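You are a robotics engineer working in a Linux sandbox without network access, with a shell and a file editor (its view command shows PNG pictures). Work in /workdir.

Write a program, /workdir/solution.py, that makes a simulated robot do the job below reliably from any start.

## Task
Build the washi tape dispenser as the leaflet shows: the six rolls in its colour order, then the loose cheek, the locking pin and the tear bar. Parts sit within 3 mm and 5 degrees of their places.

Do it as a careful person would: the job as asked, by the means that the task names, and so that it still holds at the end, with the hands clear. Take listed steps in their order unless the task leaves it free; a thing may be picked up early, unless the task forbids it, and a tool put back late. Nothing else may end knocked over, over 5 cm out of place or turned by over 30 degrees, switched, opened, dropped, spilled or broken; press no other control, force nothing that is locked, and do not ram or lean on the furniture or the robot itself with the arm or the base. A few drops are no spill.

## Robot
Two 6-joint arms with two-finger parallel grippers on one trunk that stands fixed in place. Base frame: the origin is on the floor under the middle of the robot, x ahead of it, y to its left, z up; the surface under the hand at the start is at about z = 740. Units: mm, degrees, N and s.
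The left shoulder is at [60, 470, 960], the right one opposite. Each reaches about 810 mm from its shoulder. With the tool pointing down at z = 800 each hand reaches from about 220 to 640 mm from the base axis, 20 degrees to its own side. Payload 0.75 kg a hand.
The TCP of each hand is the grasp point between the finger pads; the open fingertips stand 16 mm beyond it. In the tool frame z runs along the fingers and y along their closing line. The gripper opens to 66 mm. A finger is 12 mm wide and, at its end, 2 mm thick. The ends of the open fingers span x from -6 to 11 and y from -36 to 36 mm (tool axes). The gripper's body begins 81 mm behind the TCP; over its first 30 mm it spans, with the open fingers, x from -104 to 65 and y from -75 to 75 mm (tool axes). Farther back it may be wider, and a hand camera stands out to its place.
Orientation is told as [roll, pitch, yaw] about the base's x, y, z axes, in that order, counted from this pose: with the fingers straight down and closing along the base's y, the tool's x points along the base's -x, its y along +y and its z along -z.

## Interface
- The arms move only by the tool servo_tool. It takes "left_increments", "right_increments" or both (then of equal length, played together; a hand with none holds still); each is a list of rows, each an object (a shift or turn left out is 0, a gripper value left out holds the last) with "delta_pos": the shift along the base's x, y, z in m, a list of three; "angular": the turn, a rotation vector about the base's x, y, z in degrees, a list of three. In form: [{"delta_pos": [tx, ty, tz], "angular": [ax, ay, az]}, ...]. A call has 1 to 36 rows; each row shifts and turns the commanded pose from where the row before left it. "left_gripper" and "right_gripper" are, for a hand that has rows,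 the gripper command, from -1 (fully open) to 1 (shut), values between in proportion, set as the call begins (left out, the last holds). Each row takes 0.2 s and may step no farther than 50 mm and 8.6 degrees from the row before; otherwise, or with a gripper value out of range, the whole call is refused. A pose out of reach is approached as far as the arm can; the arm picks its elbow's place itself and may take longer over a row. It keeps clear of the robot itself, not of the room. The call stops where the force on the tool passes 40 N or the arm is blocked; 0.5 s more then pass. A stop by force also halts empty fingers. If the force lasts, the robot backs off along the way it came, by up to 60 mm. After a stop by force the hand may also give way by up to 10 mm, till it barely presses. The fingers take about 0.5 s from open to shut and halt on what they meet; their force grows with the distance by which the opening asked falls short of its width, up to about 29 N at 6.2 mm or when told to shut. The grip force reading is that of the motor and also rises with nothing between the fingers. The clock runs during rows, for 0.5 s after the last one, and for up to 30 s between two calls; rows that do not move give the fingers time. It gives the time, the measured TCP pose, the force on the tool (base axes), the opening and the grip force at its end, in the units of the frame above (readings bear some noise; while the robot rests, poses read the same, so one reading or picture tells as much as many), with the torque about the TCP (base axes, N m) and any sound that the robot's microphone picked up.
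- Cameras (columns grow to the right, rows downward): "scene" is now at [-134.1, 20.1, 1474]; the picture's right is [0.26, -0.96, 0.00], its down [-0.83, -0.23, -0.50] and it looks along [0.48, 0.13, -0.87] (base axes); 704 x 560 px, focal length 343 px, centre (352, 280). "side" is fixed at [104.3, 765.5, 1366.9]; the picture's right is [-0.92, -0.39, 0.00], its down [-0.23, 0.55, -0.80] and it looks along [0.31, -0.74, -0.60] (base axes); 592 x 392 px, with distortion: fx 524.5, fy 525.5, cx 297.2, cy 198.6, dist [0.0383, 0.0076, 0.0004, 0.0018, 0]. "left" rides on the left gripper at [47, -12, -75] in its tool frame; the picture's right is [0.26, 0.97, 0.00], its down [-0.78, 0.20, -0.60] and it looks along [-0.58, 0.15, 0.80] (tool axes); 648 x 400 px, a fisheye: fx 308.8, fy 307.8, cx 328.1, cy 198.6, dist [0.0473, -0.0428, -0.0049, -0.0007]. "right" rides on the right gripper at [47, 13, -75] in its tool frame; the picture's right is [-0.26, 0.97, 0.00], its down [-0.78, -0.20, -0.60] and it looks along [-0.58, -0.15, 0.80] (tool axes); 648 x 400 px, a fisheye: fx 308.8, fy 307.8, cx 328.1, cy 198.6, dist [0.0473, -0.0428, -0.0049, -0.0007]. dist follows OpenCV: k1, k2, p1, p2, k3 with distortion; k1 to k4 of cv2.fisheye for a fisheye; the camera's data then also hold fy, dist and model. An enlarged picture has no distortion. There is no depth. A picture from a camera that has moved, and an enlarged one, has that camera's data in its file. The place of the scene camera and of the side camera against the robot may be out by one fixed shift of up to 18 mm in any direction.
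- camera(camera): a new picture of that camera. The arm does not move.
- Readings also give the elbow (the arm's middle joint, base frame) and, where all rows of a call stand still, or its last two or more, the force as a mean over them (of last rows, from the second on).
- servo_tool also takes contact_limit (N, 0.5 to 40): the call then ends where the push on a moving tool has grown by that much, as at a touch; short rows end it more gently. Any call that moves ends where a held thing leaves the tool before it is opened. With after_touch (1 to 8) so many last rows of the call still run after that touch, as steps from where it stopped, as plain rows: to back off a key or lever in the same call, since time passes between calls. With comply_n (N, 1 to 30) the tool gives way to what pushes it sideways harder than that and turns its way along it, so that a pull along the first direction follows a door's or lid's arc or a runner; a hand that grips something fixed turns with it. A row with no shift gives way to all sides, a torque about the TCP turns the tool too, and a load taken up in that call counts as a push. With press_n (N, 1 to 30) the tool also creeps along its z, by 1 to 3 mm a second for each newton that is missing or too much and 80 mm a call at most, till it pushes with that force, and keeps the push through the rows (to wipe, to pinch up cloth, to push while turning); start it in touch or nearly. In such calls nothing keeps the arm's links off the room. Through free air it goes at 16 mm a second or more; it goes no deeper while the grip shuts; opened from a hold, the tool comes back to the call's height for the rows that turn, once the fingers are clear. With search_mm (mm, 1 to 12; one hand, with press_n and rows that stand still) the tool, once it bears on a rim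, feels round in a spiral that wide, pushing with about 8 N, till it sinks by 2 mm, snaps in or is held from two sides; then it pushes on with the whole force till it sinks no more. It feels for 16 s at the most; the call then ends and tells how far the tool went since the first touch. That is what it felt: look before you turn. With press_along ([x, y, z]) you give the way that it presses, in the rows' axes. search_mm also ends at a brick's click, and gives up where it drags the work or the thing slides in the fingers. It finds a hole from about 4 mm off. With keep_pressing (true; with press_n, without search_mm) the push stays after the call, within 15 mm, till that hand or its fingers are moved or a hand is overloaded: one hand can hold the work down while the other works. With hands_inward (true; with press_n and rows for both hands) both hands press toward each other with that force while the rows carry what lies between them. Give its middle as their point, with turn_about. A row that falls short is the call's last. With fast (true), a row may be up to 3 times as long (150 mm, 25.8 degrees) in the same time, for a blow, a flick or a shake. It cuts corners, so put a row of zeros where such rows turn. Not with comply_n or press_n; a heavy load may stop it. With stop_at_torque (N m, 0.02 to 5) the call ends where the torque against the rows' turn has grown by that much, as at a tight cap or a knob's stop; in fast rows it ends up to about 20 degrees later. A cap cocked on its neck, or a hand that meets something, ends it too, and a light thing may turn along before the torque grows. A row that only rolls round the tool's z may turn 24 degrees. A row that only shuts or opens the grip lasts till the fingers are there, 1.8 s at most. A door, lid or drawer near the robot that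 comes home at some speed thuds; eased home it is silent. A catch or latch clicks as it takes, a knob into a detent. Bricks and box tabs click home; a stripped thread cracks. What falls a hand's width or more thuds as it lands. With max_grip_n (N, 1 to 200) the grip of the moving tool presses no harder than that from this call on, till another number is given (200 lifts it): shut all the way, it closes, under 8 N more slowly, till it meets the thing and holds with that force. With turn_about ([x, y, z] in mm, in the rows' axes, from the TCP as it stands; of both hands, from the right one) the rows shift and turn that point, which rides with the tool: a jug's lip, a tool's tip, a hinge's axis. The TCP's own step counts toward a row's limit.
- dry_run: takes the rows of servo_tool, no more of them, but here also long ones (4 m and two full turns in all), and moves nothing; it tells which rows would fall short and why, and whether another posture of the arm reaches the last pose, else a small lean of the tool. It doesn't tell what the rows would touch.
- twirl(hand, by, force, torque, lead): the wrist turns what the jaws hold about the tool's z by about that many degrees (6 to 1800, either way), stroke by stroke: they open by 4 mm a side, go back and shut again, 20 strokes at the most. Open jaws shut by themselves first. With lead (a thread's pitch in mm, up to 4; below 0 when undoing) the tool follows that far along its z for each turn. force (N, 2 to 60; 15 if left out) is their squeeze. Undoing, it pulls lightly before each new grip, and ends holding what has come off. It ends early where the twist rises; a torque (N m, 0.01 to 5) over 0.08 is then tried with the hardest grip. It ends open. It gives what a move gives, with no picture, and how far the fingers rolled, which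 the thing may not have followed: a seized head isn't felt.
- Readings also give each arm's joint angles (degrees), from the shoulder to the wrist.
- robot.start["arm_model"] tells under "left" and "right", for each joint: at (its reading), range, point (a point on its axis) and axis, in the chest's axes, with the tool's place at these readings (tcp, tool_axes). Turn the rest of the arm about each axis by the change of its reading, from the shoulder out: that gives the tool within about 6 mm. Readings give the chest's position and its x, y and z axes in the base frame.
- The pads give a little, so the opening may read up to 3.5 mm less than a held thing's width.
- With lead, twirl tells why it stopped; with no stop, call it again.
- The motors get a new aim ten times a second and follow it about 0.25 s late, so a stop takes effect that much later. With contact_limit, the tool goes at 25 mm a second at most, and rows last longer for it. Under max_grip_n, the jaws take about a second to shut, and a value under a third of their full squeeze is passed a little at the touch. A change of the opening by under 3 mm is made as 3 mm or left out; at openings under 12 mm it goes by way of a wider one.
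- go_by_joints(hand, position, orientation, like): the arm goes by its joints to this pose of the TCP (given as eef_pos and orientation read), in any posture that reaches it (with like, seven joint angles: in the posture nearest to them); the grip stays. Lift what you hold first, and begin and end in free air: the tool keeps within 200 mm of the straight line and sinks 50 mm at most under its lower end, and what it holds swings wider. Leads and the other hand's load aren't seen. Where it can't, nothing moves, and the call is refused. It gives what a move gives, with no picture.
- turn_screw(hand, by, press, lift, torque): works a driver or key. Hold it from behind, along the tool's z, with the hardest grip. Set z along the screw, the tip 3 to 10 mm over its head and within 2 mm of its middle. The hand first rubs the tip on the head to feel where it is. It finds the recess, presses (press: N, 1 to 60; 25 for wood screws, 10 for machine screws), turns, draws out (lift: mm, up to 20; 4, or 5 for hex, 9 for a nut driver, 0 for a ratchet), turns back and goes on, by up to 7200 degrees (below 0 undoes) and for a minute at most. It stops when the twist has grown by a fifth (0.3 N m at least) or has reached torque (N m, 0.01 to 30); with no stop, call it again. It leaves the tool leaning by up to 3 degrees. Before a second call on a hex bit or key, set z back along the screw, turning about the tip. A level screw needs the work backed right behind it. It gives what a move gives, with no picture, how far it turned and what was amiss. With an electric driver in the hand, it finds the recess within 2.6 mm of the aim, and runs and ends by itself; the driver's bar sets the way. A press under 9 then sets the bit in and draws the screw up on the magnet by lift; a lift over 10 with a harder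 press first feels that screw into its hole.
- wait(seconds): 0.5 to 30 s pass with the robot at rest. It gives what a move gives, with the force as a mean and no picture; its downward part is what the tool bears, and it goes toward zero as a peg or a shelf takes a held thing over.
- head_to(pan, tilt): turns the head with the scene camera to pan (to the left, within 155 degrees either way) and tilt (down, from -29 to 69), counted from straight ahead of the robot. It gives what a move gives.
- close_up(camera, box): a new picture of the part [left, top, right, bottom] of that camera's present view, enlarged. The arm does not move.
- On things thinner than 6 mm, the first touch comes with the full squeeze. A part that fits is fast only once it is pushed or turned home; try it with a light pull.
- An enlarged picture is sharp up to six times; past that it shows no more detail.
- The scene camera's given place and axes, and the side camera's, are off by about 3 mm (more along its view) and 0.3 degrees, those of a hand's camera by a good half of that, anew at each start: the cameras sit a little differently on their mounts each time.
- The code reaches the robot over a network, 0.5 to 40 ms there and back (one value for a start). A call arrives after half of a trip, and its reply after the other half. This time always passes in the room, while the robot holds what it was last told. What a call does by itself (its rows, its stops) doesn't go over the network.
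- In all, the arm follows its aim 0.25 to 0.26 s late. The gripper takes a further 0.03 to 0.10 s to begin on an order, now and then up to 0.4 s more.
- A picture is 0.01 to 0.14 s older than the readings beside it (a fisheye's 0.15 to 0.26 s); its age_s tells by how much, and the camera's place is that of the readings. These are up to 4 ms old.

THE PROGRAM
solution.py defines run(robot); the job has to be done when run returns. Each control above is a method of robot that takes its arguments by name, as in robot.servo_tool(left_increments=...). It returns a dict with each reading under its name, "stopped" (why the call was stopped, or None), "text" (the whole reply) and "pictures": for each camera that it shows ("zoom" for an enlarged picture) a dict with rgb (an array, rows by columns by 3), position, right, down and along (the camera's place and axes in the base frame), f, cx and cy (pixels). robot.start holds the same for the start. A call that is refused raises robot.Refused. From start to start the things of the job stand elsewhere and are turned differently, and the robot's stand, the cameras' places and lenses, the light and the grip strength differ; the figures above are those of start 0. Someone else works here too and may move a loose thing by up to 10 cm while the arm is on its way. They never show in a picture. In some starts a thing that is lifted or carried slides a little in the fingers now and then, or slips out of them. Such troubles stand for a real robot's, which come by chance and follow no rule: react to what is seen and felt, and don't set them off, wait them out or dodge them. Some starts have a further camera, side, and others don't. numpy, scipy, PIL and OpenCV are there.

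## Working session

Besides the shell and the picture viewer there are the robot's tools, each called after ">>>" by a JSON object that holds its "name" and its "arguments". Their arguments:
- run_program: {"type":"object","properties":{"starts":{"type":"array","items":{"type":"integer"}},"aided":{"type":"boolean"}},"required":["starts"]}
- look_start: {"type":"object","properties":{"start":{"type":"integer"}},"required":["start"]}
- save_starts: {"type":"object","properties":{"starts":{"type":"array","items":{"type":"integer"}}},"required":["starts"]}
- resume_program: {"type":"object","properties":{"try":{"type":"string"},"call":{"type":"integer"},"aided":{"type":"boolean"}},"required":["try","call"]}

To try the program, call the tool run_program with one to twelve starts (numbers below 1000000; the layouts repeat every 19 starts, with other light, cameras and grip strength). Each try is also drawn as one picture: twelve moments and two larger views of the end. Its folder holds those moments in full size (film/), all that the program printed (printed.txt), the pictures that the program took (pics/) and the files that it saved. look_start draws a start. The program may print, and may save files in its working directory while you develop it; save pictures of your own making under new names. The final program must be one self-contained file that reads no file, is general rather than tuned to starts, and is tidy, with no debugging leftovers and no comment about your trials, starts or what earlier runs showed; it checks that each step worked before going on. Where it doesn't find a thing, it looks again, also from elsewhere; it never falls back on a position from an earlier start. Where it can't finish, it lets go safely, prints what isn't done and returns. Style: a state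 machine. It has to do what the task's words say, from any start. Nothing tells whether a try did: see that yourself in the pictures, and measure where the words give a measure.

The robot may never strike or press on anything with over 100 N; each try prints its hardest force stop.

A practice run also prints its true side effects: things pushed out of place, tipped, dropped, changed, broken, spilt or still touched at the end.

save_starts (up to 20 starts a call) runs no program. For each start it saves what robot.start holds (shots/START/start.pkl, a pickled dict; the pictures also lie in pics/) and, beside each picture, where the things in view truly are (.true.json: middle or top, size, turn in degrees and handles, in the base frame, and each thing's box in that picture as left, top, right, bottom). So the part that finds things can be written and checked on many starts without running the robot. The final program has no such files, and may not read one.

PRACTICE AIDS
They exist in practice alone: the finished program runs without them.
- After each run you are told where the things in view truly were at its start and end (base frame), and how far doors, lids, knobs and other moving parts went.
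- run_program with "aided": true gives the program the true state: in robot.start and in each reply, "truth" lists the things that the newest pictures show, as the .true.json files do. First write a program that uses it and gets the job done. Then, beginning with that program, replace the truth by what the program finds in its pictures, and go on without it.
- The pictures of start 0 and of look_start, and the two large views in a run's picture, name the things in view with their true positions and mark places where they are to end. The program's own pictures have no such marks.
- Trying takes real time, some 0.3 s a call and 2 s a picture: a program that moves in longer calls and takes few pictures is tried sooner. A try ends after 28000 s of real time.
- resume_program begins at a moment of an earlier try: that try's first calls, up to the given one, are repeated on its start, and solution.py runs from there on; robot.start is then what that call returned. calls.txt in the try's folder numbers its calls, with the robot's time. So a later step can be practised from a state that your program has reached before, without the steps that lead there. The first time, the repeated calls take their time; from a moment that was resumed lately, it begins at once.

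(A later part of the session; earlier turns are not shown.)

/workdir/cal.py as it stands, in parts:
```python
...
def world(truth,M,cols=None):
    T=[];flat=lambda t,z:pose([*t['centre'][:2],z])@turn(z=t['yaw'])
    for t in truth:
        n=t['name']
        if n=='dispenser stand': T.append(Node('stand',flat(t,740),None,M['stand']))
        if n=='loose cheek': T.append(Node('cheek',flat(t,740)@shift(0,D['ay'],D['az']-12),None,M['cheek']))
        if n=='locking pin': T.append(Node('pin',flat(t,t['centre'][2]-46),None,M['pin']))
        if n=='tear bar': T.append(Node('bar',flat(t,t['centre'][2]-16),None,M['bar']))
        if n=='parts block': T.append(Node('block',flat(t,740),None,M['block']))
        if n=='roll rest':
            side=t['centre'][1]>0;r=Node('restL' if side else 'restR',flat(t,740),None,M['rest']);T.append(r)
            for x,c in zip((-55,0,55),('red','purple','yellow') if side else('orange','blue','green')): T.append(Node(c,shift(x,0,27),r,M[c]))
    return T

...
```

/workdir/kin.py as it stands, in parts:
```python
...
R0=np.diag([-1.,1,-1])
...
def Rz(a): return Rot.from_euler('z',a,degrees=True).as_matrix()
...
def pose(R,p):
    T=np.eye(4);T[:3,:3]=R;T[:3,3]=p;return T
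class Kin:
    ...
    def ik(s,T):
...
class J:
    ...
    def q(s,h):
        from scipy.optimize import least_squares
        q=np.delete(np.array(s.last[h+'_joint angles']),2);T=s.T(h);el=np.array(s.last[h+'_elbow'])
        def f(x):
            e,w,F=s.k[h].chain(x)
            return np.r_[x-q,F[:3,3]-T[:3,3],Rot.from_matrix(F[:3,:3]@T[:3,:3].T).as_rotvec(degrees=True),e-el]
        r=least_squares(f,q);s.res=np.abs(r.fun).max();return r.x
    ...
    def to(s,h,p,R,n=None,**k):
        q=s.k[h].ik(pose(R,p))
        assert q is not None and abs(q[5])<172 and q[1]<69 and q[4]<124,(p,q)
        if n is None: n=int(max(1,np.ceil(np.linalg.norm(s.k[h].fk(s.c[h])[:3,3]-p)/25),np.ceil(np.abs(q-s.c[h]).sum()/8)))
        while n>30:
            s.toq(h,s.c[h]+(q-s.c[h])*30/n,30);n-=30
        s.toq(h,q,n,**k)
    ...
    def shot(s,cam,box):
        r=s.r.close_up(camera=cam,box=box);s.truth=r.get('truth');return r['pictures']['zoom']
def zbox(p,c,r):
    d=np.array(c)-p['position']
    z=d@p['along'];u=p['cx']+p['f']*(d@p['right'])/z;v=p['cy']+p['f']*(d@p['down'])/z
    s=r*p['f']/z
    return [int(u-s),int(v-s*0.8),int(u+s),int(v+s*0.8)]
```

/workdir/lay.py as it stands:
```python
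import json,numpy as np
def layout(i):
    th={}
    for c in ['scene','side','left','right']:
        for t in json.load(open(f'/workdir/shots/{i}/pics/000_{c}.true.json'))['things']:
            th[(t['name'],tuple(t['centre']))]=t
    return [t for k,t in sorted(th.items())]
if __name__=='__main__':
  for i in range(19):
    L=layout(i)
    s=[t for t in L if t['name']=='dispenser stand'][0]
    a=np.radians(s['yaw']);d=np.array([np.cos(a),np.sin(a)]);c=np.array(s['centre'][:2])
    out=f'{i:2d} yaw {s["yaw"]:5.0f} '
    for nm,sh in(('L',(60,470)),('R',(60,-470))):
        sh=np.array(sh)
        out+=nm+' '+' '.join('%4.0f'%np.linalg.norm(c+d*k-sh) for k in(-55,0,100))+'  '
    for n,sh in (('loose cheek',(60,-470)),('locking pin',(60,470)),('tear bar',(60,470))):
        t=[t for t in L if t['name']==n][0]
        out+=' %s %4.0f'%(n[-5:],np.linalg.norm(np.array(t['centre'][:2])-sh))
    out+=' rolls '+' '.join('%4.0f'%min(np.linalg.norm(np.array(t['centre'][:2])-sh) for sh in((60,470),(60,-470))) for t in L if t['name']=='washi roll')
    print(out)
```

View /workdir/pics/a.png

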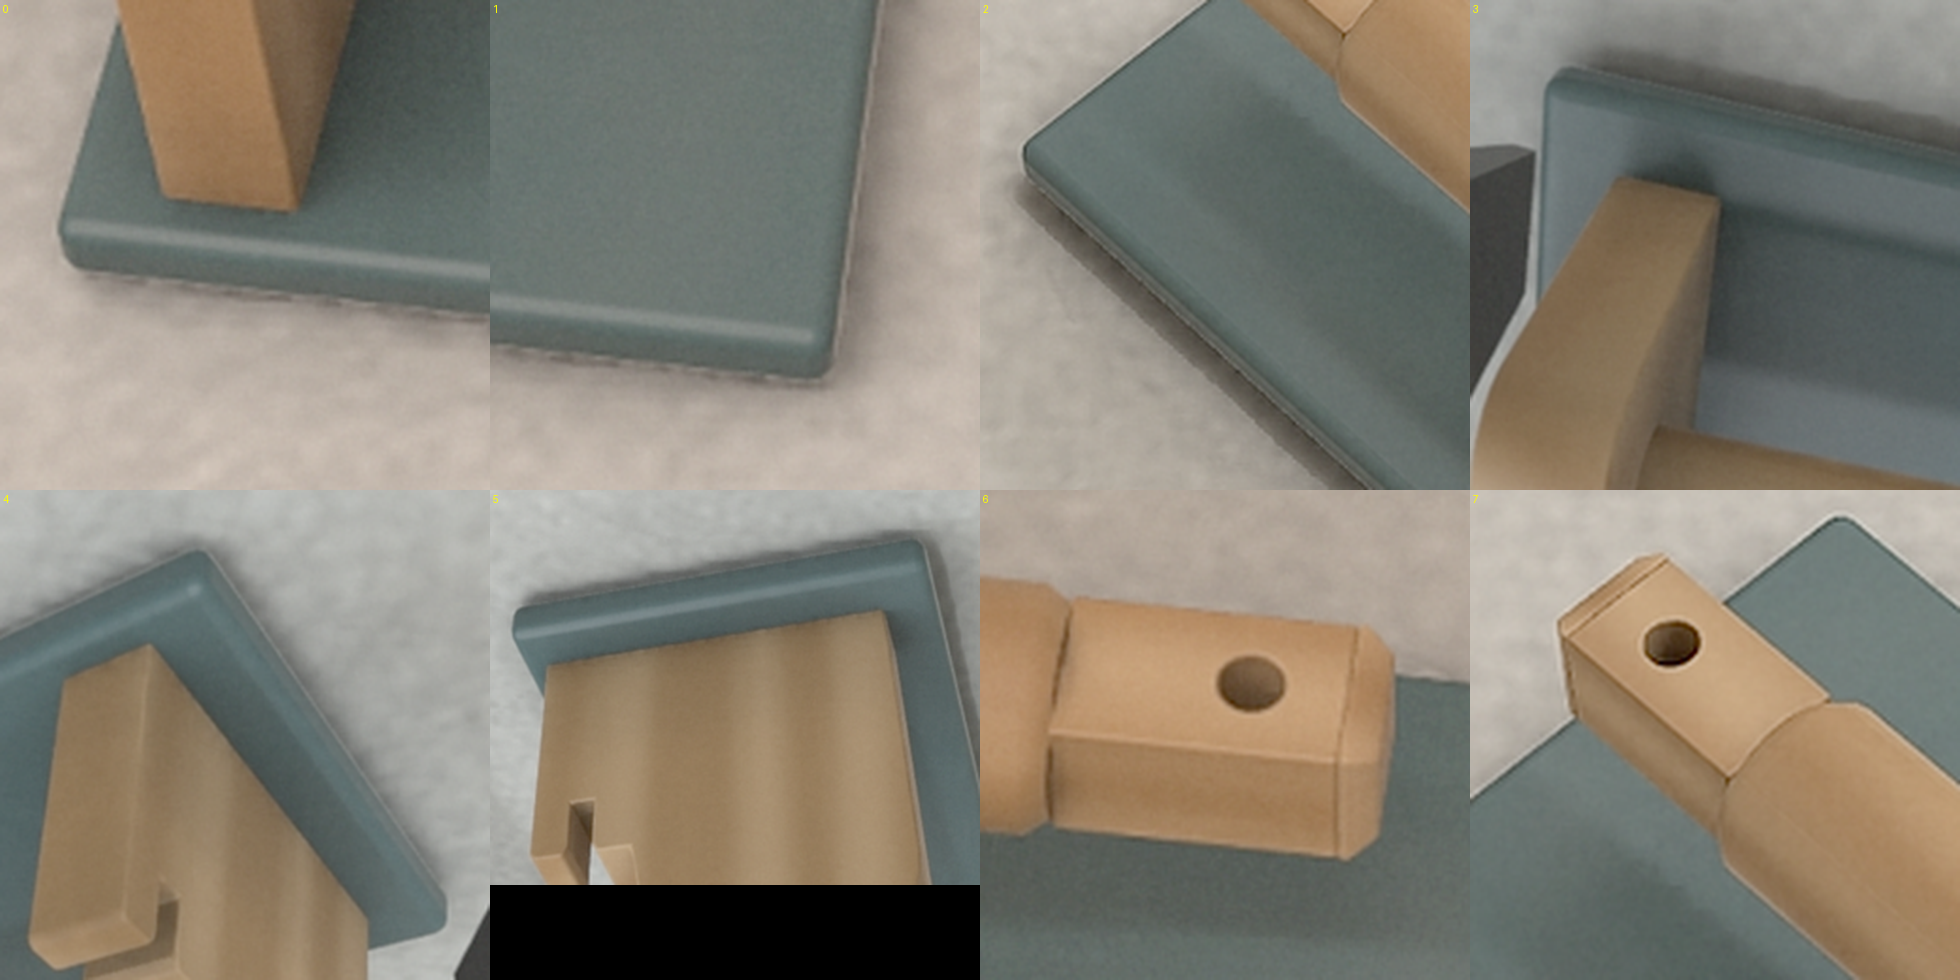

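```bash
cd /workdir && python3 - <<'EOF'
from lay import *
import pickle
for n in ['dispenser stand','washi roll','loose cheek','locking pin','tear bar','parts block','leaflet']:
    P=np.array([t['centre'] for i in range(19) for t in layout(i) if t['name']==n]);print(n,P.min(0),P.max(0))
for i in range(19):
    s=pickle.load(open(f'shots/{i}/start.pkl','rb'));p=s['pictures']['scene'];print(i,p['position'],p['f'],s['head pan, tilt'],s['left_eef_pos'],s['right_eef_pos'],[ (t['centre'][:2],t['yaw']) for t in layout(i) if t['name']=='leaflet'], list(s['pictures']))
EOF
cat > collect.py <<'EOF'
from scipy.spatial.transform import Rotation as Rot
def run(robot):
    j=J(robot);log=[]
    def shot(name,cam,box):
        r=robot.close_up(camera=cam,box=[int(x) for x in box]);log.append((name,cam,r['pictures']['zoom'],dict(j.last,truth=r.get('truth'),pictures=None)));return r
    for h,s in(('left',1),('right',-1)): j.to(h,np.array([300,450*s,1000.]),R0)
    r=robot.head_to(pan=0,tilt=52);r=robot.camera(camera='scene');p=r['pictures']['scene'];tr=r['truth'];log.append(('full','scene',p,dict(truth=tr)))
    shot('all','scene',[122,97,582,463])
    get=lambda n:[t for t in tr if t['name']==n]
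    def clip(b): return [max(b[0],0),max(b[1],0),min(b[2],704),min(b[3],560)]
    for n,rad in(('dispenser stand',140),('roll rest',140),('parts block',150),('loose cheek',140),('leaflet',260)):
        for t in get(n): shot(n,'scene',clip(zbox(p,t['centre'],rad)))
    try:
      for n,z in(('roll rest',850),('parts block',890),('loose cheek',880),('dispenser stand',870)):
        for t in get(n):
            c=np.array([*t['centre'][:2],z]);hs=['left','right'] if n=='dispenser stand' else ['left' if c[1]>0 and n!='loose cheek' or n=='parts block' else 'right']
            for h in hs:
                sh=j.k[h].sh;d=(c-sh)*[1,1,0];L=np.linalg.norm(d);d/=L
                lean=np.degrees(np.arcsin(np.clip((L-570)/200,0,.6)));c2=c-d*max(0,L-680)+d*max(0,260-L)
                best=None
                for y in(t['yaw'],t['yaw']+180):
                    R=Rot.from_rotvec(np.cross(d,[0,0,1])*lean,degrees=True).as_matrix()@Rz(y)@R0;q=j.k[h].ik(pose(R,c2))
                    if q is not None and (best is None or abs(q[5])<best[0]): best=abs(q[5]),R
                j.to(h,c2+[0,0,50],best[1]);j.to(h,c2,best[1],still=2)
                shot(n,h,[124,0,524,400]);j.to(h,c2+[0,0,70],best[1])
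                if n=='dispenser stand' or h=='right' or n=='parts block': j.to(h,np.array([300,450*(1 if h=='left' else -1),1000.]),R0)
    except Exception as e: print('ERR',repr(e))
    pickle.dump(log,open('log.pkl','wb'))
EOF
cat kin.py collect.py > solution.py
```

```text
dispenser stand [354. -29. 782.] [528. 107. 782.]
washi roll [ 230. -389.  767.] [638. 430. 767.]
loose cheek [ 372. -264.  776.] [688. -92. 776.]
locking pin [384. 155. 790.] [631. 333. 790.]
tear bar [366. 252. 776.] [630. 431. 776.]
parts block [387. 230. 753.] [595. 409. 753.]
leaflet [603. -55. 873.] [751. 332. 873.]
0 [-134.1   20.1 1474. ] 343.3 [15.3, 60.0] [372.1, 191.8, 1024.1] [327.9, -133.4, 1015.0] [([729.0, 47.0], -83.0)] ['scene', 'right', 'left', 'side']
1 [-116.4    6.2 1491.5] 317.0 [4.0, 48.0] [390.7, 296.7, 1071.0] [344.6, -80.1, 970.9] [([659.0, 94.0], -89.0)] ['scene', 'right', 'left', 'side']
2 [-1.2280e+02 -8.0000e-01  1.4829e+03] 334.1 [-0.5, 53.6] [331.0, 124.5, 1005.9] [401.3, -185.9, 972.5] [([603.0, 332.0], -30.0)] ['scene', 'right', 'left', 'side']
3 [-129.8    3.3 1475.5] 333.6 [2.4, 58.9] [345.9, 77.0, 1016.7] [304.5, -181.0, 1075.1] [([673.0, -35.0], -83.0)] ['scene', 'right', 'left', 'side']
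4 [-111.8   17.2 1501. ] 317.9 [10.2, 42.2] [260.9, 126.8, 1101.8] [265.4, -116.6, 1073.1] [] ['scene', 'right', 'left', 'side']
5 [-112.7   -2.9 1496.8] 337.0 [-1.8, 44.7] [326.7, 136.8, 1034.7] [340.9, -93.4, 971.3] [] ['scene', 'right', 'left', 'side']
6 [-128.4   -9.4 1477.4] 295.7 [-6.8, 57.5] [305.6, 179.2, 1085.1] [333.2, -120.1, 1012.0] [([682.0, -40.0], -90.0)] ['scene', 'right', 'left', 'side']
7 [-113.3    3.3 1495.9] 300.3 [2.0, 45.2] [389.2, 152.8, 971.4] [409.3, -235.9, 998.5] [([726.0, -55.0], -95.0)] ['scene', 'right', 'left', 'side']
8 [-126.9    7.6 1478.7] 282.0 [5.4, 56.5] [275.0, 92.3, 1068.5] [329.1, -131.0, 1051.9] [] ['scene', 'right', 'left', 'side']
9 [-1.3210e+02 -5.0000e-01  1.4732e+03] 280.9 [-0.4, 60.5] [327.8, 134.9, 1043.7] [261.7, -123.5, 1090.9] [] ['scene', 'right', 'left', 'side']
10 [-123.4   13.  1483.4] 273.7 [8.8, 53.3] [338.6, 102.8, 971.9] [332.1, -123.9, 1016.8] [([711.0, 138.0], -96.0)] ['scene', 'right', 'left', 'side']
11 [-134.8    9.6 1471.5] 308.2 [7.5, 61.9] [384.8, 270.4, 1081.9] [277.6, -83.9, 1057.6] [([723.0, 104.0], -92.0)] ['scene', 'right', 'left', 'side']
12 [-118.2   10.2 1489.5] 320.7 [6.6, 49.3] [337.5, 108.1, 1008.5] [363.4, -205.7, 1030.6] [([690.0, 87.0], -99.0)] ['scene', 'right', 'left', 'side']
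13 [-109.9  -12.3 1503. ] 344.7 [-7.2, 41.0] [332.5, 120.7, 1009.4] [325.3, -139.2, 1020.7] [] ['scene', 'right', 'left', 'side']
14 [-1.236e+02  1.200e+00  1.482e+03] 360.4 [0.8, 54.3] [339.1, 101.4, 1018.3] [320.3, -721.4, 989.6] [] ['scene', 'right', 'left', 'side']
15 [-113.1    3.4 1496.2] 281.4 [2.1, 45.1] [311.4, 169.0, 1080.7] [375.1, -185.3, 1011.1] [] ['scene', 'right', 'left', 'side']
16 [-118.8   -8.7 1488.4] 299.8 [-5.7, 50.0] [345.4, 77.9, 971.8] [363.8, -205.4, 1055.0] [([751.0, 40.0], -93.0)] ['scene', 'right', 'left', 'side']
17 [-141.    20.4 1468.3] 270.6 [17.2, 64.5] [408.1, 307.9, 1034.3] [350.2, -44.0, 970.8] [([652.0, 166.0], -94.0)] ['scene', 'right', 'left', 'side']
18 [-119.9  -10.1 1487.2] 316.8 [-6.6, 50.7] [336.8, 111.4, 1051.0] [302.7, -183.9, 1079.8] [([706.0, -7.0], -100.0)] ['scene', 'right', 'left', 'side']
```

>>> {"name": "run_program", "arguments": {"starts": [2,4,6,7,8,10,11,13,14,15,16,17], "aided": true}}

```text
start 2: the program ran to its end; ended at 102 s after 48 calls; force stops 0; side effects: none; picture: runs/011_start2/film.png
truly, at the start (base frame, mm): dispenser stand middle [496.0, 44.0, 782.0], turned -81.0 degrees; washi roll middle [556.0, -205.0, 767.0], turned -75.0 degrees; washi roll middle [347.0, 129.0, 767.0], turned -14.0 degrees; washi roll middle [240.0, 155.0, 767.0], turned -14.0 degrees; washi roll middle [570.0, -259.0, 767.0], turned -75.0 degrees; washi roll middle [293.0, 142.0, 767.0], turned -14.0 degrees; washi roll middle [541.0, -152.0, 767.0], turned -75.0 degrees; loose cheek middle [647.0, -92.0, 776.0], turned -49.0 degrees; locking pin middle [448.0, 203.0, 790.0], turned -42.0 degrees; tear bar middle [375.0, 269.0, 776.0], turned -42.0 degrees; roll rest middle [293.0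, 142.0, 745.0], turned -14.0 degrees; roll rest middle [556.0, -205.0, 745.0], turned -75.0 degrees; parts block middle [392.0, 254.0, 753.0], turned -42.0 degrees; leaflet middle [603.0, 332.0, 873.0], turned -30.0 degrees
truly, at the end (base frame, mm): dispenser stand middle [496.0, 44.0, 782.0], turned -81.0 degrees; washi roll middle [556.0, -205.0, 767.0], turned -75.0 degrees; washi roll middle [347.0, 129.0, 767.0], turned -14.0 degrees; washi roll middle [240.0, 155.0, 767.0], turned -14.0 degrees; washi roll middle [570.0, -259.0, 767.0], turned -75.0 degrees; washi roll middle [293.0, 142.0, 767.0], turned -14.0 degrees; washi roll middle [541.0, -152.0, 767.0], turned -75.0 degrees; loose cheek middle [647.0, -92.0, 776.0], turned -49.0 degrees; locking pin middle [448.0, 203.0, 790.0], turned -42.0 degrees; tear bar middle [375.0, 269.0, 776.0], turned -42.0 degrees; parts block middle [392.0, 254.0, 753.0], turned -42.0 degrees; leaflet middle [603.0, 332.0, 873.0], turned -30.0 degrees; roll rest middle [293.0, 142.0, 745.0], turned -14.0 degrees; roll rest middle [556.0, -205.0, 745.0], turned -75.0 degrees

start 4: the program ran to its end; ended at 103 s after 45 calls; force stops 0; side effects: none; picture: runs/011_start4/film.png
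truly, at the start (base frame, mm): dispenser stand middle [393.0, 107.0, 782.0], turned 69.0 degrees; washi roll middle [379.0, -223.0, 767.0], turned -71.0 degrees; washi roll middle [439.0, 326.0, 767.0], turned -109.0 degrees; washi roll middle [476.0, 430.0, 767.0], turned -109.0 degrees; washi roll middle [397.0, -275.0, 767.0], turned -71.0 degrees; washi roll middle [458.0, 378.0, 767.0], turned -109.0 degrees; washi roll middle [361.0, -171.0, 767.0], turned -71.0 degrees; loose cheek middle [530.0, -145.0, 776.0], turned -111.0 degrees; locking pin middle [582.0, 164.0, 790.0], turned -82.0 degrees; tear bar middle [568.0, 261.0, 776.0], turned -82.0 degrees; roll rest middle [379.0, -223.0, 745.0], turned -71.0 degrees
truly, at the end (base frame, mm): dispenser stand middle [393.0, 107.0, 782.0], turned 69.0 degrees; washi roll middle [379.0, -223.0, 767.0], turned -71.0 degrees; washi roll middle [439.0, 326.0, 767.0], turned -109.0 degrees; washi roll middle [476.0, 430.0, 767.0], turned -109.0 degrees; washi roll middle [397.0, -275.0, 767.0], turned -71.0 degrees; washi roll middle [458.0, 378.0, 767.0], turned -109.0 degrees; washi roll middle [361.0, -171.0, 767.0], turned -71.0 degrees; loose cheek middle [530.0, -145.0, 776.0], turned -111.0 degrees; locking pin middle [582.0, 164.0, 790.0], turned -82.0 degrees; tear bar middle [568.0, 261.0, 776.0], turned -82.0 degrees; roll rest middle [458.0, 378.0, 745.0], turned -109.0 degrees; roll rest middle [379.0, -223.0, 745.0], turned -71.0 degrees; parts block middle [571.0, 239.0, 753.0], turned -82.0 degrees

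start 6: the program ran to its end; ended at 88 s after 41 calls; force stops 0; side effects: none; picture: runs/011_start6/film.png
truly, at the start (base frame, mm): dispenser stand middle [396.0, 57.0, 782.0], turned -44.0 degrees; washi roll middle [250.0, -263.0, 767.0], turned -79.0 degrees; washi roll middle [297.0, 246.0, 767.0], turned -109.0 degrees; washi roll middle [333.0, 350.0, 767.0], turned -109.0 degrees; washi roll middle [260.0, -317.0, 767.0], turned -79.0 degrees; washi roll middle [315.0, 298.0, 767.0], turned -109.0 degrees; washi roll middle [240.0, -209.0, 767.0], turned -79.0 degrees; loose cheek middle [495.0, -201.0, 776.0], turned -51.0 degrees; locking pin middle [430.0, 251.0, 790.0], turned -98.0 degrees; tear bar middle [443.0, 348.0, 776.0], turned -98.0 degrees; roll rest middle [250.0, -263.0, 745.0], turned -79.0 degrees; roll rest middle [315.0, 298.0, 745.0], turned -109.0 degrees; parts block middle [440.0, 325.0, 753.0], turned -98.0 degrees; leaflet middle [682.0, -40.0, 873.0], turned -90.0 degrees
truly, at the end (base frame, mm): dispenser stand middle [396.0, 57.0, 782.0], turned -44.0 degrees; washi roll middle [250.0, -263.0, 767.0], turned -79.0 degrees; washi roll middle [297.0, 246.0, 767.0], turned -109.0 degrees; washi roll middle [333.0, 350.0, 767.0], turned -109.0 degrees; washi roll middle [260.0, -317.0, 767.0], turned -79.0 degrees; washi roll middle [315.0, 298.0, 767.0], turned -109.0 degrees; washi roll middle [240.0, -209.0, 767.0], turned -79.0 degrees; loose cheek middle [495.0, -201.0, 776.0], turned -51.0 degrees; locking pin middle [430.0, 251.0, 790.0], turned -98.0 degrees; tear bar middle [443.0, 348.0, 776.0], turned -98.0 degrees; roll rest middle [315.0, 298.0, 745.0], turned -109.0 degrees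; parts block middle [440.0, 325.0, 753.0], turned -98.0 degrees; roll rest middle [250.0, -263.0, 745.0], turned -79.0 degrees

start 7: the program ran to its end; ended at 93 s after 44 calls; force stops 0; side effects: none; picture: runs/011_start7/film.png
truly, at the start (base frame, mm): dispenser stand middle [451.0, 55.0, 782.0], turned 94.0 degrees; washi roll middle [338.0, -257.0, 767.0], turned -114.0 degrees; washi roll middle [309.0, 214.0, 767.0], turned -94.0 degrees; washi roll middle [317.0, 324.0, 767.0], turned -94.0 degrees; washi roll middle [316.0, -307.0, 767.0], turned -114.0 degrees; washi roll middle [313.0, 269.0, 767.0], turned -94.0 degrees; washi roll middle [360.0, -207.0, 767.0], turned -114.0 degrees; loose cheek middle [396.0, -111.0, 776.0], turned -98.0 degrees; locking pin middle [556.0, 155.0, 790.0], turned -92.0 degrees; tear bar middle [559.0, 253.0, 776.0], turned -92.0 degrees; roll rest middle [338.0, -257.0, 745.0], turned -114.0 degrees; roll rest middle [313.0, 269.0, 745.0], turned -94.0 degrees; parts block middle [558.0, 230.0, 753.0], turned -92.0 degrees; leaflet middle [726.0, -55.0, 873.0], turned -95.0 degrees
truly, at the end (base frame, mm): dispenser stand middle [451.0, 55.0, 782.0], turned 94.0 degrees; washi roll middle [338.0, -257.0, 767.0], turned -114.0 degrees; washi roll middle [309.0, 214.0, 767.0], turned -94.0 degrees; washi roll middle [317.0, 324.0, 767.0], turned -94.0 degrees; washi roll middle [316.0, -307.0, 767.0], turned -114.0 degrees; washi roll middle [313.0, 269.0, 767.0], turned -94.0 degrees; washi roll middle [360.0, -207.0, 767.0], turned -114.0 degrees; loose cheek middle [396.0, -111.0, 776.0], turned -98.0 degrees; locking pin middle [556.0, 155.0, 790.0], turned -92.0 degrees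; tear bar middle [559.0, 253.0, 776.0], turned -92.0 degrees; roll rest middle [313.0, 269.0, 745.0], turned -94.0 degrees; roll rest middle [338.0, -257.0, 745.0], turned -114.0 degrees; parts block middle [558.0, 230.0, 753.0], turned -92.0 degrees

start 8: the program ran to its end; ended at 93 s after 43 calls; force stops 0; side effects: none; picture: runs/011_start8/film.png
truly, at the start (base frame, mm): dispenser stand middle [470.0, 52.0, 782.0], turned 10.0 degrees; washi roll middle [383.0, -336.0, 767.0], turned -108.0 degrees; washi roll middle [343.0, 256.0, 767.0], turned -58.0 degrees; washi roll middle [285.0, 350.0, 767.0], turned -58.0 degrees; washi roll middle [366.0, -389.0, 767.0], turned -108.0 degrees; washi roll middle [314.0, 303.0, 767.0], turned -58.0 degrees; washi roll middle [399.0, -284.0, 767.0], turned -108.0 degrees; loose cheek middle [389.0, -179.0, 776.0], turned -63.0 degrees; locking pin middle [484.0, 171.0, 790.0], turned -98.0 degrees; tear bar middle [498.0, 268.0, 776.0], turned -98.0 degrees; roll rest middle [383.0, -336.0, 745.0], turned -108.0 degrees; roll rest middle [314.0, 303.0, 745.0], turned -58.0 degrees; parts block middle [495.0, 246.0, 753.0], turned -98.0 degrees
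truly, at the end (base frame, mm): dispenser stand middle [470.0, 52.0, 782.0], turned 10.0 degrees; washi roll middle [383.0, -336.0, 767.0], turned -108.0 degrees; washi roll middle [343.0, 256.0, 767.0], turned -58.0 degrees; washi roll middle [285.0, 350.0, 767.0], turned -58.0 degrees; washi roll middle [366.0, -389.0, 767.0], turned -108.0 degrees; washi roll middle [314.0, 303.0, 767.0], turned -58.0 degrees; washi roll middle [399.0, -284.0, 767.0], turned -108.0 degrees; loose cheek middle [389.0, -179.0, 776.0], turned -63.0 degrees; locking pin middle [484.0, 171.0, 790.0], turned -98.0 degrees; tear bar middle [498.0, 268.0, 776.0], turned -98.0 degrees; roll rest middle [383.0, -336.0, 745.0], turned -108.0 degrees; roll rest middle [314.0, 303.0, 745.0], turned -58.0 degrees; parts block middle [495.0, 246.0, 753.0], turned -98.0 degrees

start 10: the program ran to its end; ended at 92 s after 43 calls; force stops 0; side effects: none; picture: runs/011_start10/film.png
truly, at the start (base frame, mm): dispenser stand middle [466.0, 13.0, 782.0], turned 94.0 degrees; washi roll middle [357.0, -252.0, 767.0], turned -101.0 degrees; washi roll middle [325.0, 210.0, 767.0], turned -90.0 degrees; washi roll middle [326.0, 320.0, 767.0], turned -90.0 degrees; washi roll middle [346.0, -306.0, 767.0], turned -101.0 degrees; washi roll middle [325.0, 265.0, 767.0], turned -90.0 degrees; washi roll middle [367.0, -198.0, 767.0], turned -101.0 degrees; loose cheek middle [479.0, -204.0, 776.0], turned -107.0 degrees; locking pin middle [506.0, 194.0, 790.0], turned -98.0 degrees; tear bar middle [520.0, 291.0, 776.0], turned -98.0 degrees; roll rest middle [325.0, 265.0, 745.0], turned -90.0 degrees; roll rest middle [357.0, -252.0, 745.0], turned -101.0 degrees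; parts block middle [516.0, 269.0, 753.0], turned -98.0 degrees; leaflet middle [711.0, 138.0, 873.0], turned -96.0 degrees
truly, at the end (base frame, mm): dispenser stand middle [466.0, 13.0, 782.0], turned 94.0 degrees; washi roll middle [357.0, -252.0, 767.0], turned -101.0 degrees; washi roll middle [325.0, 210.0, 767.0], turned -90.0 degrees; washi roll middle [326.0, 320.0, 767.0], turned -90.0 degrees; washi roll middle [346.0, -306.0, 767.0], turned -101.0 degrees; washi roll middle [325.0, 265.0, 767.0], turned -90.0 degrees; washi roll middle [367.0, -198.0, 767.0], turned -101.0 degrees; loose cheek middle [479.0, -204.0, 776.0], turned -107.0 degrees; locking pin middle [506.0, 194.0, 790.0], turned -98.0 degrees; tear bar middle [520.0, 291.0, 776.0], turned -98.0 degrees; roll rest middle [325.0, 265.0, 745.0], turned -90.0 degrees; roll rest middle [357.0, -252.0, 745.0], turned -101.0 degrees; parts block middle [516.0, 269.0, 753.0], turned -98.0 degrees

start 11: the program ran to its end; ended at 88 s after 43 calls; force stops 0; side effects: none; picture: runs/011_start11/film.png
truly, at the start (base frame, mm): dispenser stand middle [498.0, 59.0, 782.0], turned -76.0 degrees; washi roll middle [256.0, -111.0, 767.0], turned -114.0 degrees; washi roll middle [285.0, 160.0, 767.0], turned -124.0 degrees; washi roll middle [347.0, 251.0, 767.0], turned -124.0 degrees; washi roll middle [233.0, -161.0, 767.0], turned -115.0 degrees; washi roll middle [316.0, 205.0, 767.0], turned -124.0 degrees; washi roll middle [279.0, -61.0, 767.0], turned -114.0 degrees; loose cheek middle [372.0, -202.0, 776.0], turned -124.0 degrees; locking pin middle [517.0, 291.0, 790.0], turned -76.0 degrees; tear bar middle [493.0, 386.0, 776.0], turned -76.0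 degrees; roll rest middle [256.0, -111.0, 745.0], turned -114.0 degrees; roll rest middle [316.0, 205.0, 745.0], turned -124.0 degrees; parts block middle [498.0, 364.0, 753.0], turned -76.0 degrees; leaflet middle [723.0, 104.0, 873.0], turned -92.0 degrees
truly, at the end (base frame, mm): dispenser stand middle [498.0, 59.0, 782.0], turned -76.0 degrees; washi roll middle [256.0, -111.0, 767.0], turned -114.0 degrees; washi roll middle [285.0, 160.0, 767.0], turned -124.0 degrees; washi roll middle [347.0, 251.0, 767.0], turned -124.0 degrees; washi roll middle [233.0, -161.0, 767.0], turned -115.0 degrees; washi roll middle [316.0, 205.0, 767.0], turned -124.0 degrees; washi roll middle [279.0, -61.0, 767.0], turned -114.0 degrees; loose cheek middle [372.0, -202.0, 776.0], turned -124.0 degrees; locking pin middle [517.0, 291.0, 790.0], turned -76.0 degrees; tear bar middle [493.0, 386.0, 776.0], turned -76.0 degrees; parts block middle [498.0, 364.0, 753.0], turned -76.0 degrees; roll rest middle [316.0, 205.0, 745.0], turned -124.0 degrees; roll rest middle [256.0, -111.0, 745.0], turned -114.0 degrees

start 13: the program ran to its end; ended at 100 s after 44 calls; force stops 0; side effects: none; picture: runs/011_start13/film.png
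truly, at the start (base frame, mm): dispenser stand middle [475.0, 6.0, 782.0], turned 145.0 degrees; washi roll middle [422.0, -269.0, 767.0], turned -104.0 degrees; washi roll middle [372.0, 189.0, 767.0], turned -101.0 degrees; washi roll middle [393.0, 297.0, 767.0], turned -101.0 degrees; washi roll middle [409.0, -323.0, 767.0], turned -104.0 degrees; washi roll middle [383.0, 243.0, 767.0], turned -101.0 degrees; washi roll middle [435.0, -216.0, 767.0], turned -104.0 degrees; loose cheek middle [575.0, -234.0, 776.0], turned -105.0 degrees; locking pin middle [587.0, 155.0, 790.0], turned -97.0 degrees; tear bar middle [598.0, 252.0, 776.0], turned -97.0 degrees; roll rest middle [383.0, 243.0, 745.0], turned -101.0 degrees; roll rest middle [422.0, -269.0, 745.0], turned -104.0 degrees; parts block middle [595.0, 230.0, 753.0], turned -97.0 degrees
truly, at the end (base frame, mm): dispenser stand middle [475.0, 6.0, 782.0], turned 145.0 degrees; washi roll middle [422.0, -269.0, 767.0], turned -104.0 degrees; washi roll middle [372.0, 189.0, 767.0], turned -101.0 degrees; washi roll middle [393.0, 297.0, 767.0], turned -101.0 degrees; washi roll middle [409.0, -323.0, 767.0], turned -104.0 degrees; washi roll middle [383.0, 243.0, 767.0], turned -101.0 degrees; washi roll middle [435.0, -216.0, 767.0], turned -104.0 degrees; loose cheek middle [575.0, -234.0, 776.0], turned -105.0 degrees; locking pin middle [587.0, 155.0, 790.0], turned -97.0 degrees; tear bar middle [598.0, 252.0, 776.0], turned -97.0 degrees; roll rest middle [383.0, 243.0, 745.0], turned -101.0 degrees; roll rest middle [422.0, -269.0, 745.0], turned -104.0 degrees; parts block middle [595.0, 230.0, 753.0], turned -97.0 degrees

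start 14: the program ran to its end; ended at 71 s after 32 calls; force stops 0; side effects: none; picture: runs/011_start14/film.png
truly, at the start (base frame, mm): dispenser stand middle [513.0, 42.0, 782.0], turned -19.0 degrees; washi roll middle [609.0, -238.0, 767.0], turned -58.0 degrees; washi roll middle [312.0, 19.0, 767.0], turned -43.0 degrees; washi roll middle [232.0, 95.0, 767.0], turned -43.0 degrees; washi roll middle [638.0, -285.0, 767.0], turned -58.0 degrees; washi roll middle [272.0, 57.0, 767.0], turned -43.0 degrees; washi roll middle [579.0, -192.0, 767.0], turned -58.0 degrees; loose cheek middle [688.0, -113.0, 776.0], turned -28.0 degrees; locking pin middle [457.0, 298.0, 790.0], turned -22.0 degrees; tear bar middle [366.0, 335.0, 776.0], turned -22.0 degrees; roll rest middle [272.0, 57.0, 745.0], turned -43.0 degrees; parts block middle [387.0, 327.0, 753.0], turned -22.0 degrees
truly, at the end (base frame, mm): dispenser stand middle [513.0, 42.0, 782.0], turned -19.0 degrees; washi roll middle [609.0, -238.0, 767.0], turned -58.0 degrees; washi roll middle [312.0, 19.0, 767.0], turned -43.0 degrees; washi roll middle [232.0, 95.0, 767.0], turned -43.0 degrees; washi roll middle [638.0, -285.0, 767.0], turned -58.0 degrees; washi roll middle [272.0, 57.0, 767.0], turned -43.0 degrees; washi roll middle [579.0, -192.0, 767.0], turned -58.0 degrees; loose cheek middle [688.0, -113.0, 776.0], turned -28.0 degrees; locking pin middle [457.0, 298.0, 790.0], turned -22.0 degrees; tear bar middle [366.0, 335.0, 776.0], turned -22.0 degrees; parts block middle [387.0, 327.0, 753.0], turned -22.0 degrees

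start 15: the program ran to its end; ended at 92 s after 41 calls; force stops 0; side effects: none; picture: runs/011_start15/film.png
truly, at the start (base frame, mm): dispenser stand middle [471.0, 49.0, 782.0], turned -144.0 degrees; washi roll middle [333.0, -238.0, 767.0], turned -104.0 degrees; washi roll middle [308.0, 231.0, 767.0], turned -76.0 degrees; washi roll middle [280.0, 337.0, 767.0], turned -76.0 degrees; washi roll middle [319.0, -291.0, 767.0], turned -104.0 degrees; washi roll middle [294.0, 284.0, 767.0], turned -76.0 degrees; washi roll middle [346.0, -185.0, 767.0], turned -104.0 degrees; loose cheek middle [481.0, -171.0, 776.0], turned -72.0 degrees; locking pin middle [497.0, 199.0, 790.0], turned -86.0 degrees; tear bar middle [490.0, 297.0, 776.0], turned -86.0 degrees; roll rest middle [333.0, -238.0, 745.0], turned -104.0 degrees; roll rest middle [294.0, 284.0, 745.0], turned -76.0 degrees; parts block middle [492.0, 275.0, 753.0], turned -86.0 degrees
truly, at the end (base frame, mm): dispenser stand middle [471.0, 49.0, 782.0], turned -144.0 degrees; washi roll middle [333.0, -238.0, 767.0], turned -104.0 degrees; washi roll middle [308.0, 231.0, 767.0], turned -76.0 degrees; washi roll middle [280.0, 337.0, 767.0], turned -76.0 degrees; washi roll middle [319.0, -291.0, 767.0], turned -104.0 degrees; washi roll middle [294.0, 284.0, 767.0], turned -76.0 degrees; washi roll middle [346.0, -185.0, 767.0], turned -104.0 degrees; loose cheek middle [481.0, -171.0, 776.0], turned -72.0 degrees; locking pin middle [497.0, 199.0, 790.0], turned -86.0 degrees; tear bar middle [490.0, 297.0, 776.0], turned -86.0 degrees; roll rest middle [294.0, 284.0, 745.0], turned -76.0 degrees; roll rest middle [333.0, -238.0, 745.0], turned -104.0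 degrees; parts block middle [492.0, 275.0, 753.0], turned -86.0 degrees

start 16: the program ran to its end; ended at 90 s after 41 calls; force stops 0; side effects: none; picture: runs/011_start16/film.png
truly, at the start (base frame, mm): dispenser stand middle [528.0, -29.0, 782.0], turned 63.0 degrees; washi roll middle [411.0, -292.0, 767.0], turned -94.0 degrees; washi roll middle [337.0, 183.0, 767.0], turned -91.0 degrees; washi roll middle [340.0, 293.0, 767.0], turned -91.0 degrees; washi roll middle [407.0, -347.0, 767.0], turned -94.0 degrees; washi roll middle [339.0, 238.0, 767.0], turned -91.0 degrees; washi roll middle [414.0, -237.0, 767.0], turned -94.0 degrees; loose cheek middle [535.0, -258.0, 776.0], turned -82.0 degrees; locking pin middle [477.0, 238.0, 790.0], turned -77.0 degrees; tear bar middle [455.0, 334.0, 776.0], turned -77.0 degrees; roll rest middle [339.0, 238.0, 745.0], turned -91.0 degrees; roll rest middle [411.0, -292.0, 745.0], turned -94.0 degrees; parts block middle [460.0, 312.0, 753.0], turned -77.0 degrees; leaflet middle [751.0, 40.0, 873.0], turned -93.0 degrees
truly, at the end (base frame, mm): dispenser stand middle [528.0, -29.0, 782.0], turned 63.0 degrees; washi roll middle [411.0, -292.0, 767.0], turned -94.0 degrees; washi roll middle [337.0, 183.0, 767.0], turned -91.0 degrees; washi roll middle [340.0, 293.0, 767.0], turned -91.0 degrees; washi roll middle [407.0, -347.0, 767.0], turned -94.0 degrees; washi roll middle [339.0, 238.0, 767.0], turned -91.0 degrees; washi roll middle [414.0, -237.0, 767.0], turned -94.0 degrees; loose cheek middle [535.0, -258.0, 776.0], turned -82.0 degrees; locking pin middle [477.0, 238.0, 790.0], turned -77.0 degrees; tear bar middle [455.0, 334.0, 776.0], turned -77.0 degrees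; roll rest middle [411.0, -292.0, 745.0], turned -94.0 degrees; parts block middle [460.0, 312.0, 753.0], turned -77.0 degrees; roll rest middle [339.0, 238.0, 745.0], turned -91.0 degrees

start 17: the program ran to its end; ended at 92 s after 43 calls; force stops 0; side effects: none; picture: runs/011_start17/film.png
truly, at the start (base frame, mm): dispenser stand middle [378.0, 54.0, 782.0], turned 82.0 degrees; washi roll middle [232.0, -125.0, 767.0], turned -92.0 degrees; washi roll middle [271.0, 302.0, 767.0], turned -69.0 degrees; washi roll middle [232.0, 405.0, 767.0], turned -69.0 degrees; washi roll middle [230.0, -180.0, 767.0], turned -92.0 degrees; washi roll middle [252.0, 353.0, 767.0], turned -69.0 degrees; washi roll middle [233.0, -70.0, 767.0], turned -92.0 degrees; loose cheek middle [512.0, -142.0, 776.0], turned -64.0 degrees; locking pin middle [452.0, 333.0, 790.0], turned -91.0 degrees; tear bar middle [453.0, 431.0, 776.0], turned -91.0 degrees; roll rest middle [232.0, -125.0, 745.0], turned -92.0 degrees; parts block middle [453.0, 409.0, 753.0], turned -91.0 degrees; roll rest middle [252.0, 353.0, 745.0], turned -69.0 degrees; leaflet middle [652.0, 166.0, 873.0], turned -94.0 degrees
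truly, at the end (base frame, mm): dispenser stand middle [378.0, 54.0, 782.0], turned 82.0 degrees; washi roll middle [232.0, -125.0, 767.0], turned -92.0 degrees; washi roll middle [271.0, 302.0, 767.0], turned -69.0 degrees; washi roll middle [232.0, 405.0, 767.0], turned -69.0 degrees; washi roll middle [230.0, -180.0, 767.0], turned -92.0 degrees; washi roll middle [252.0, 353.0, 767.0], turned -69.0 degrees; washi roll middle [233.0, -70.0, 767.0], turned -92.0 degrees; loose cheek middle [512.0, -142.0, 776.0], turned -64.0 degrees; locking pin middle [452.0, 333.0, 790.0], turned -91.0 degrees; tear bar middle [453.0, 431.0, 776.0], turned -91.0 degrees; roll rest middle [252.0, 353.0, 745.0], turned -69.0 degrees; parts block middle [453.0, 409.0, 753.0], turned -91.0 degrees; roll rest middle [232.0, -125.0, 745.0], turned -92.0 degrees
```

```bash
cd /workdir; ls runs
```

```text
002_start0
003_start0
004_start0
005_start0
006_start0
006_start5
007_start0
008_start1
009_start0
010_start3
011_start10
011_start11
011_start13
011_start14
011_start15
011_start16
011_start17
011_start2
011_start4
011_start6
011_start7
011_start8
```

```bash
cd /workdir && cat runs/011_start14/printed.txt && python3 - <<'EOF'
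import pickle,glob
from PIL import Image
fs=sorted(glob.glob('runs/011_*/log.pkl'),key=lambda s:int(s.split('start')[1].split('/')[0]))
W=Image.new('RGB',(4*500,3*398))
for k,f in enumerate(fs):
    L=pickle.load(open(f,'rb'));W.paste(Image.fromarray(L[1][2]['rgb']).resize((500,398),Image.LANCZOS),(k%4*500,k//4*398))
W.save('pics/a.png');print(fs)
EOF
```

```text
['runs/011_start2/log.pkl', 'runs/011_start4/log.pkl', 'runs/011_start6/log.pkl', 'runs/011_start7/log.pkl', 'runs/011_start8/log.pkl', 'runs/011_start10/log.pkl', 'runs/011_start11/log.pkl', 'runs/011_start13/log.pkl', 'runs/011_start14/log.pkl', 'runs/011_start15/log.pkl', 'runs/011_start16/log.pkl', 'runs/011_start17/log.pkl']
```

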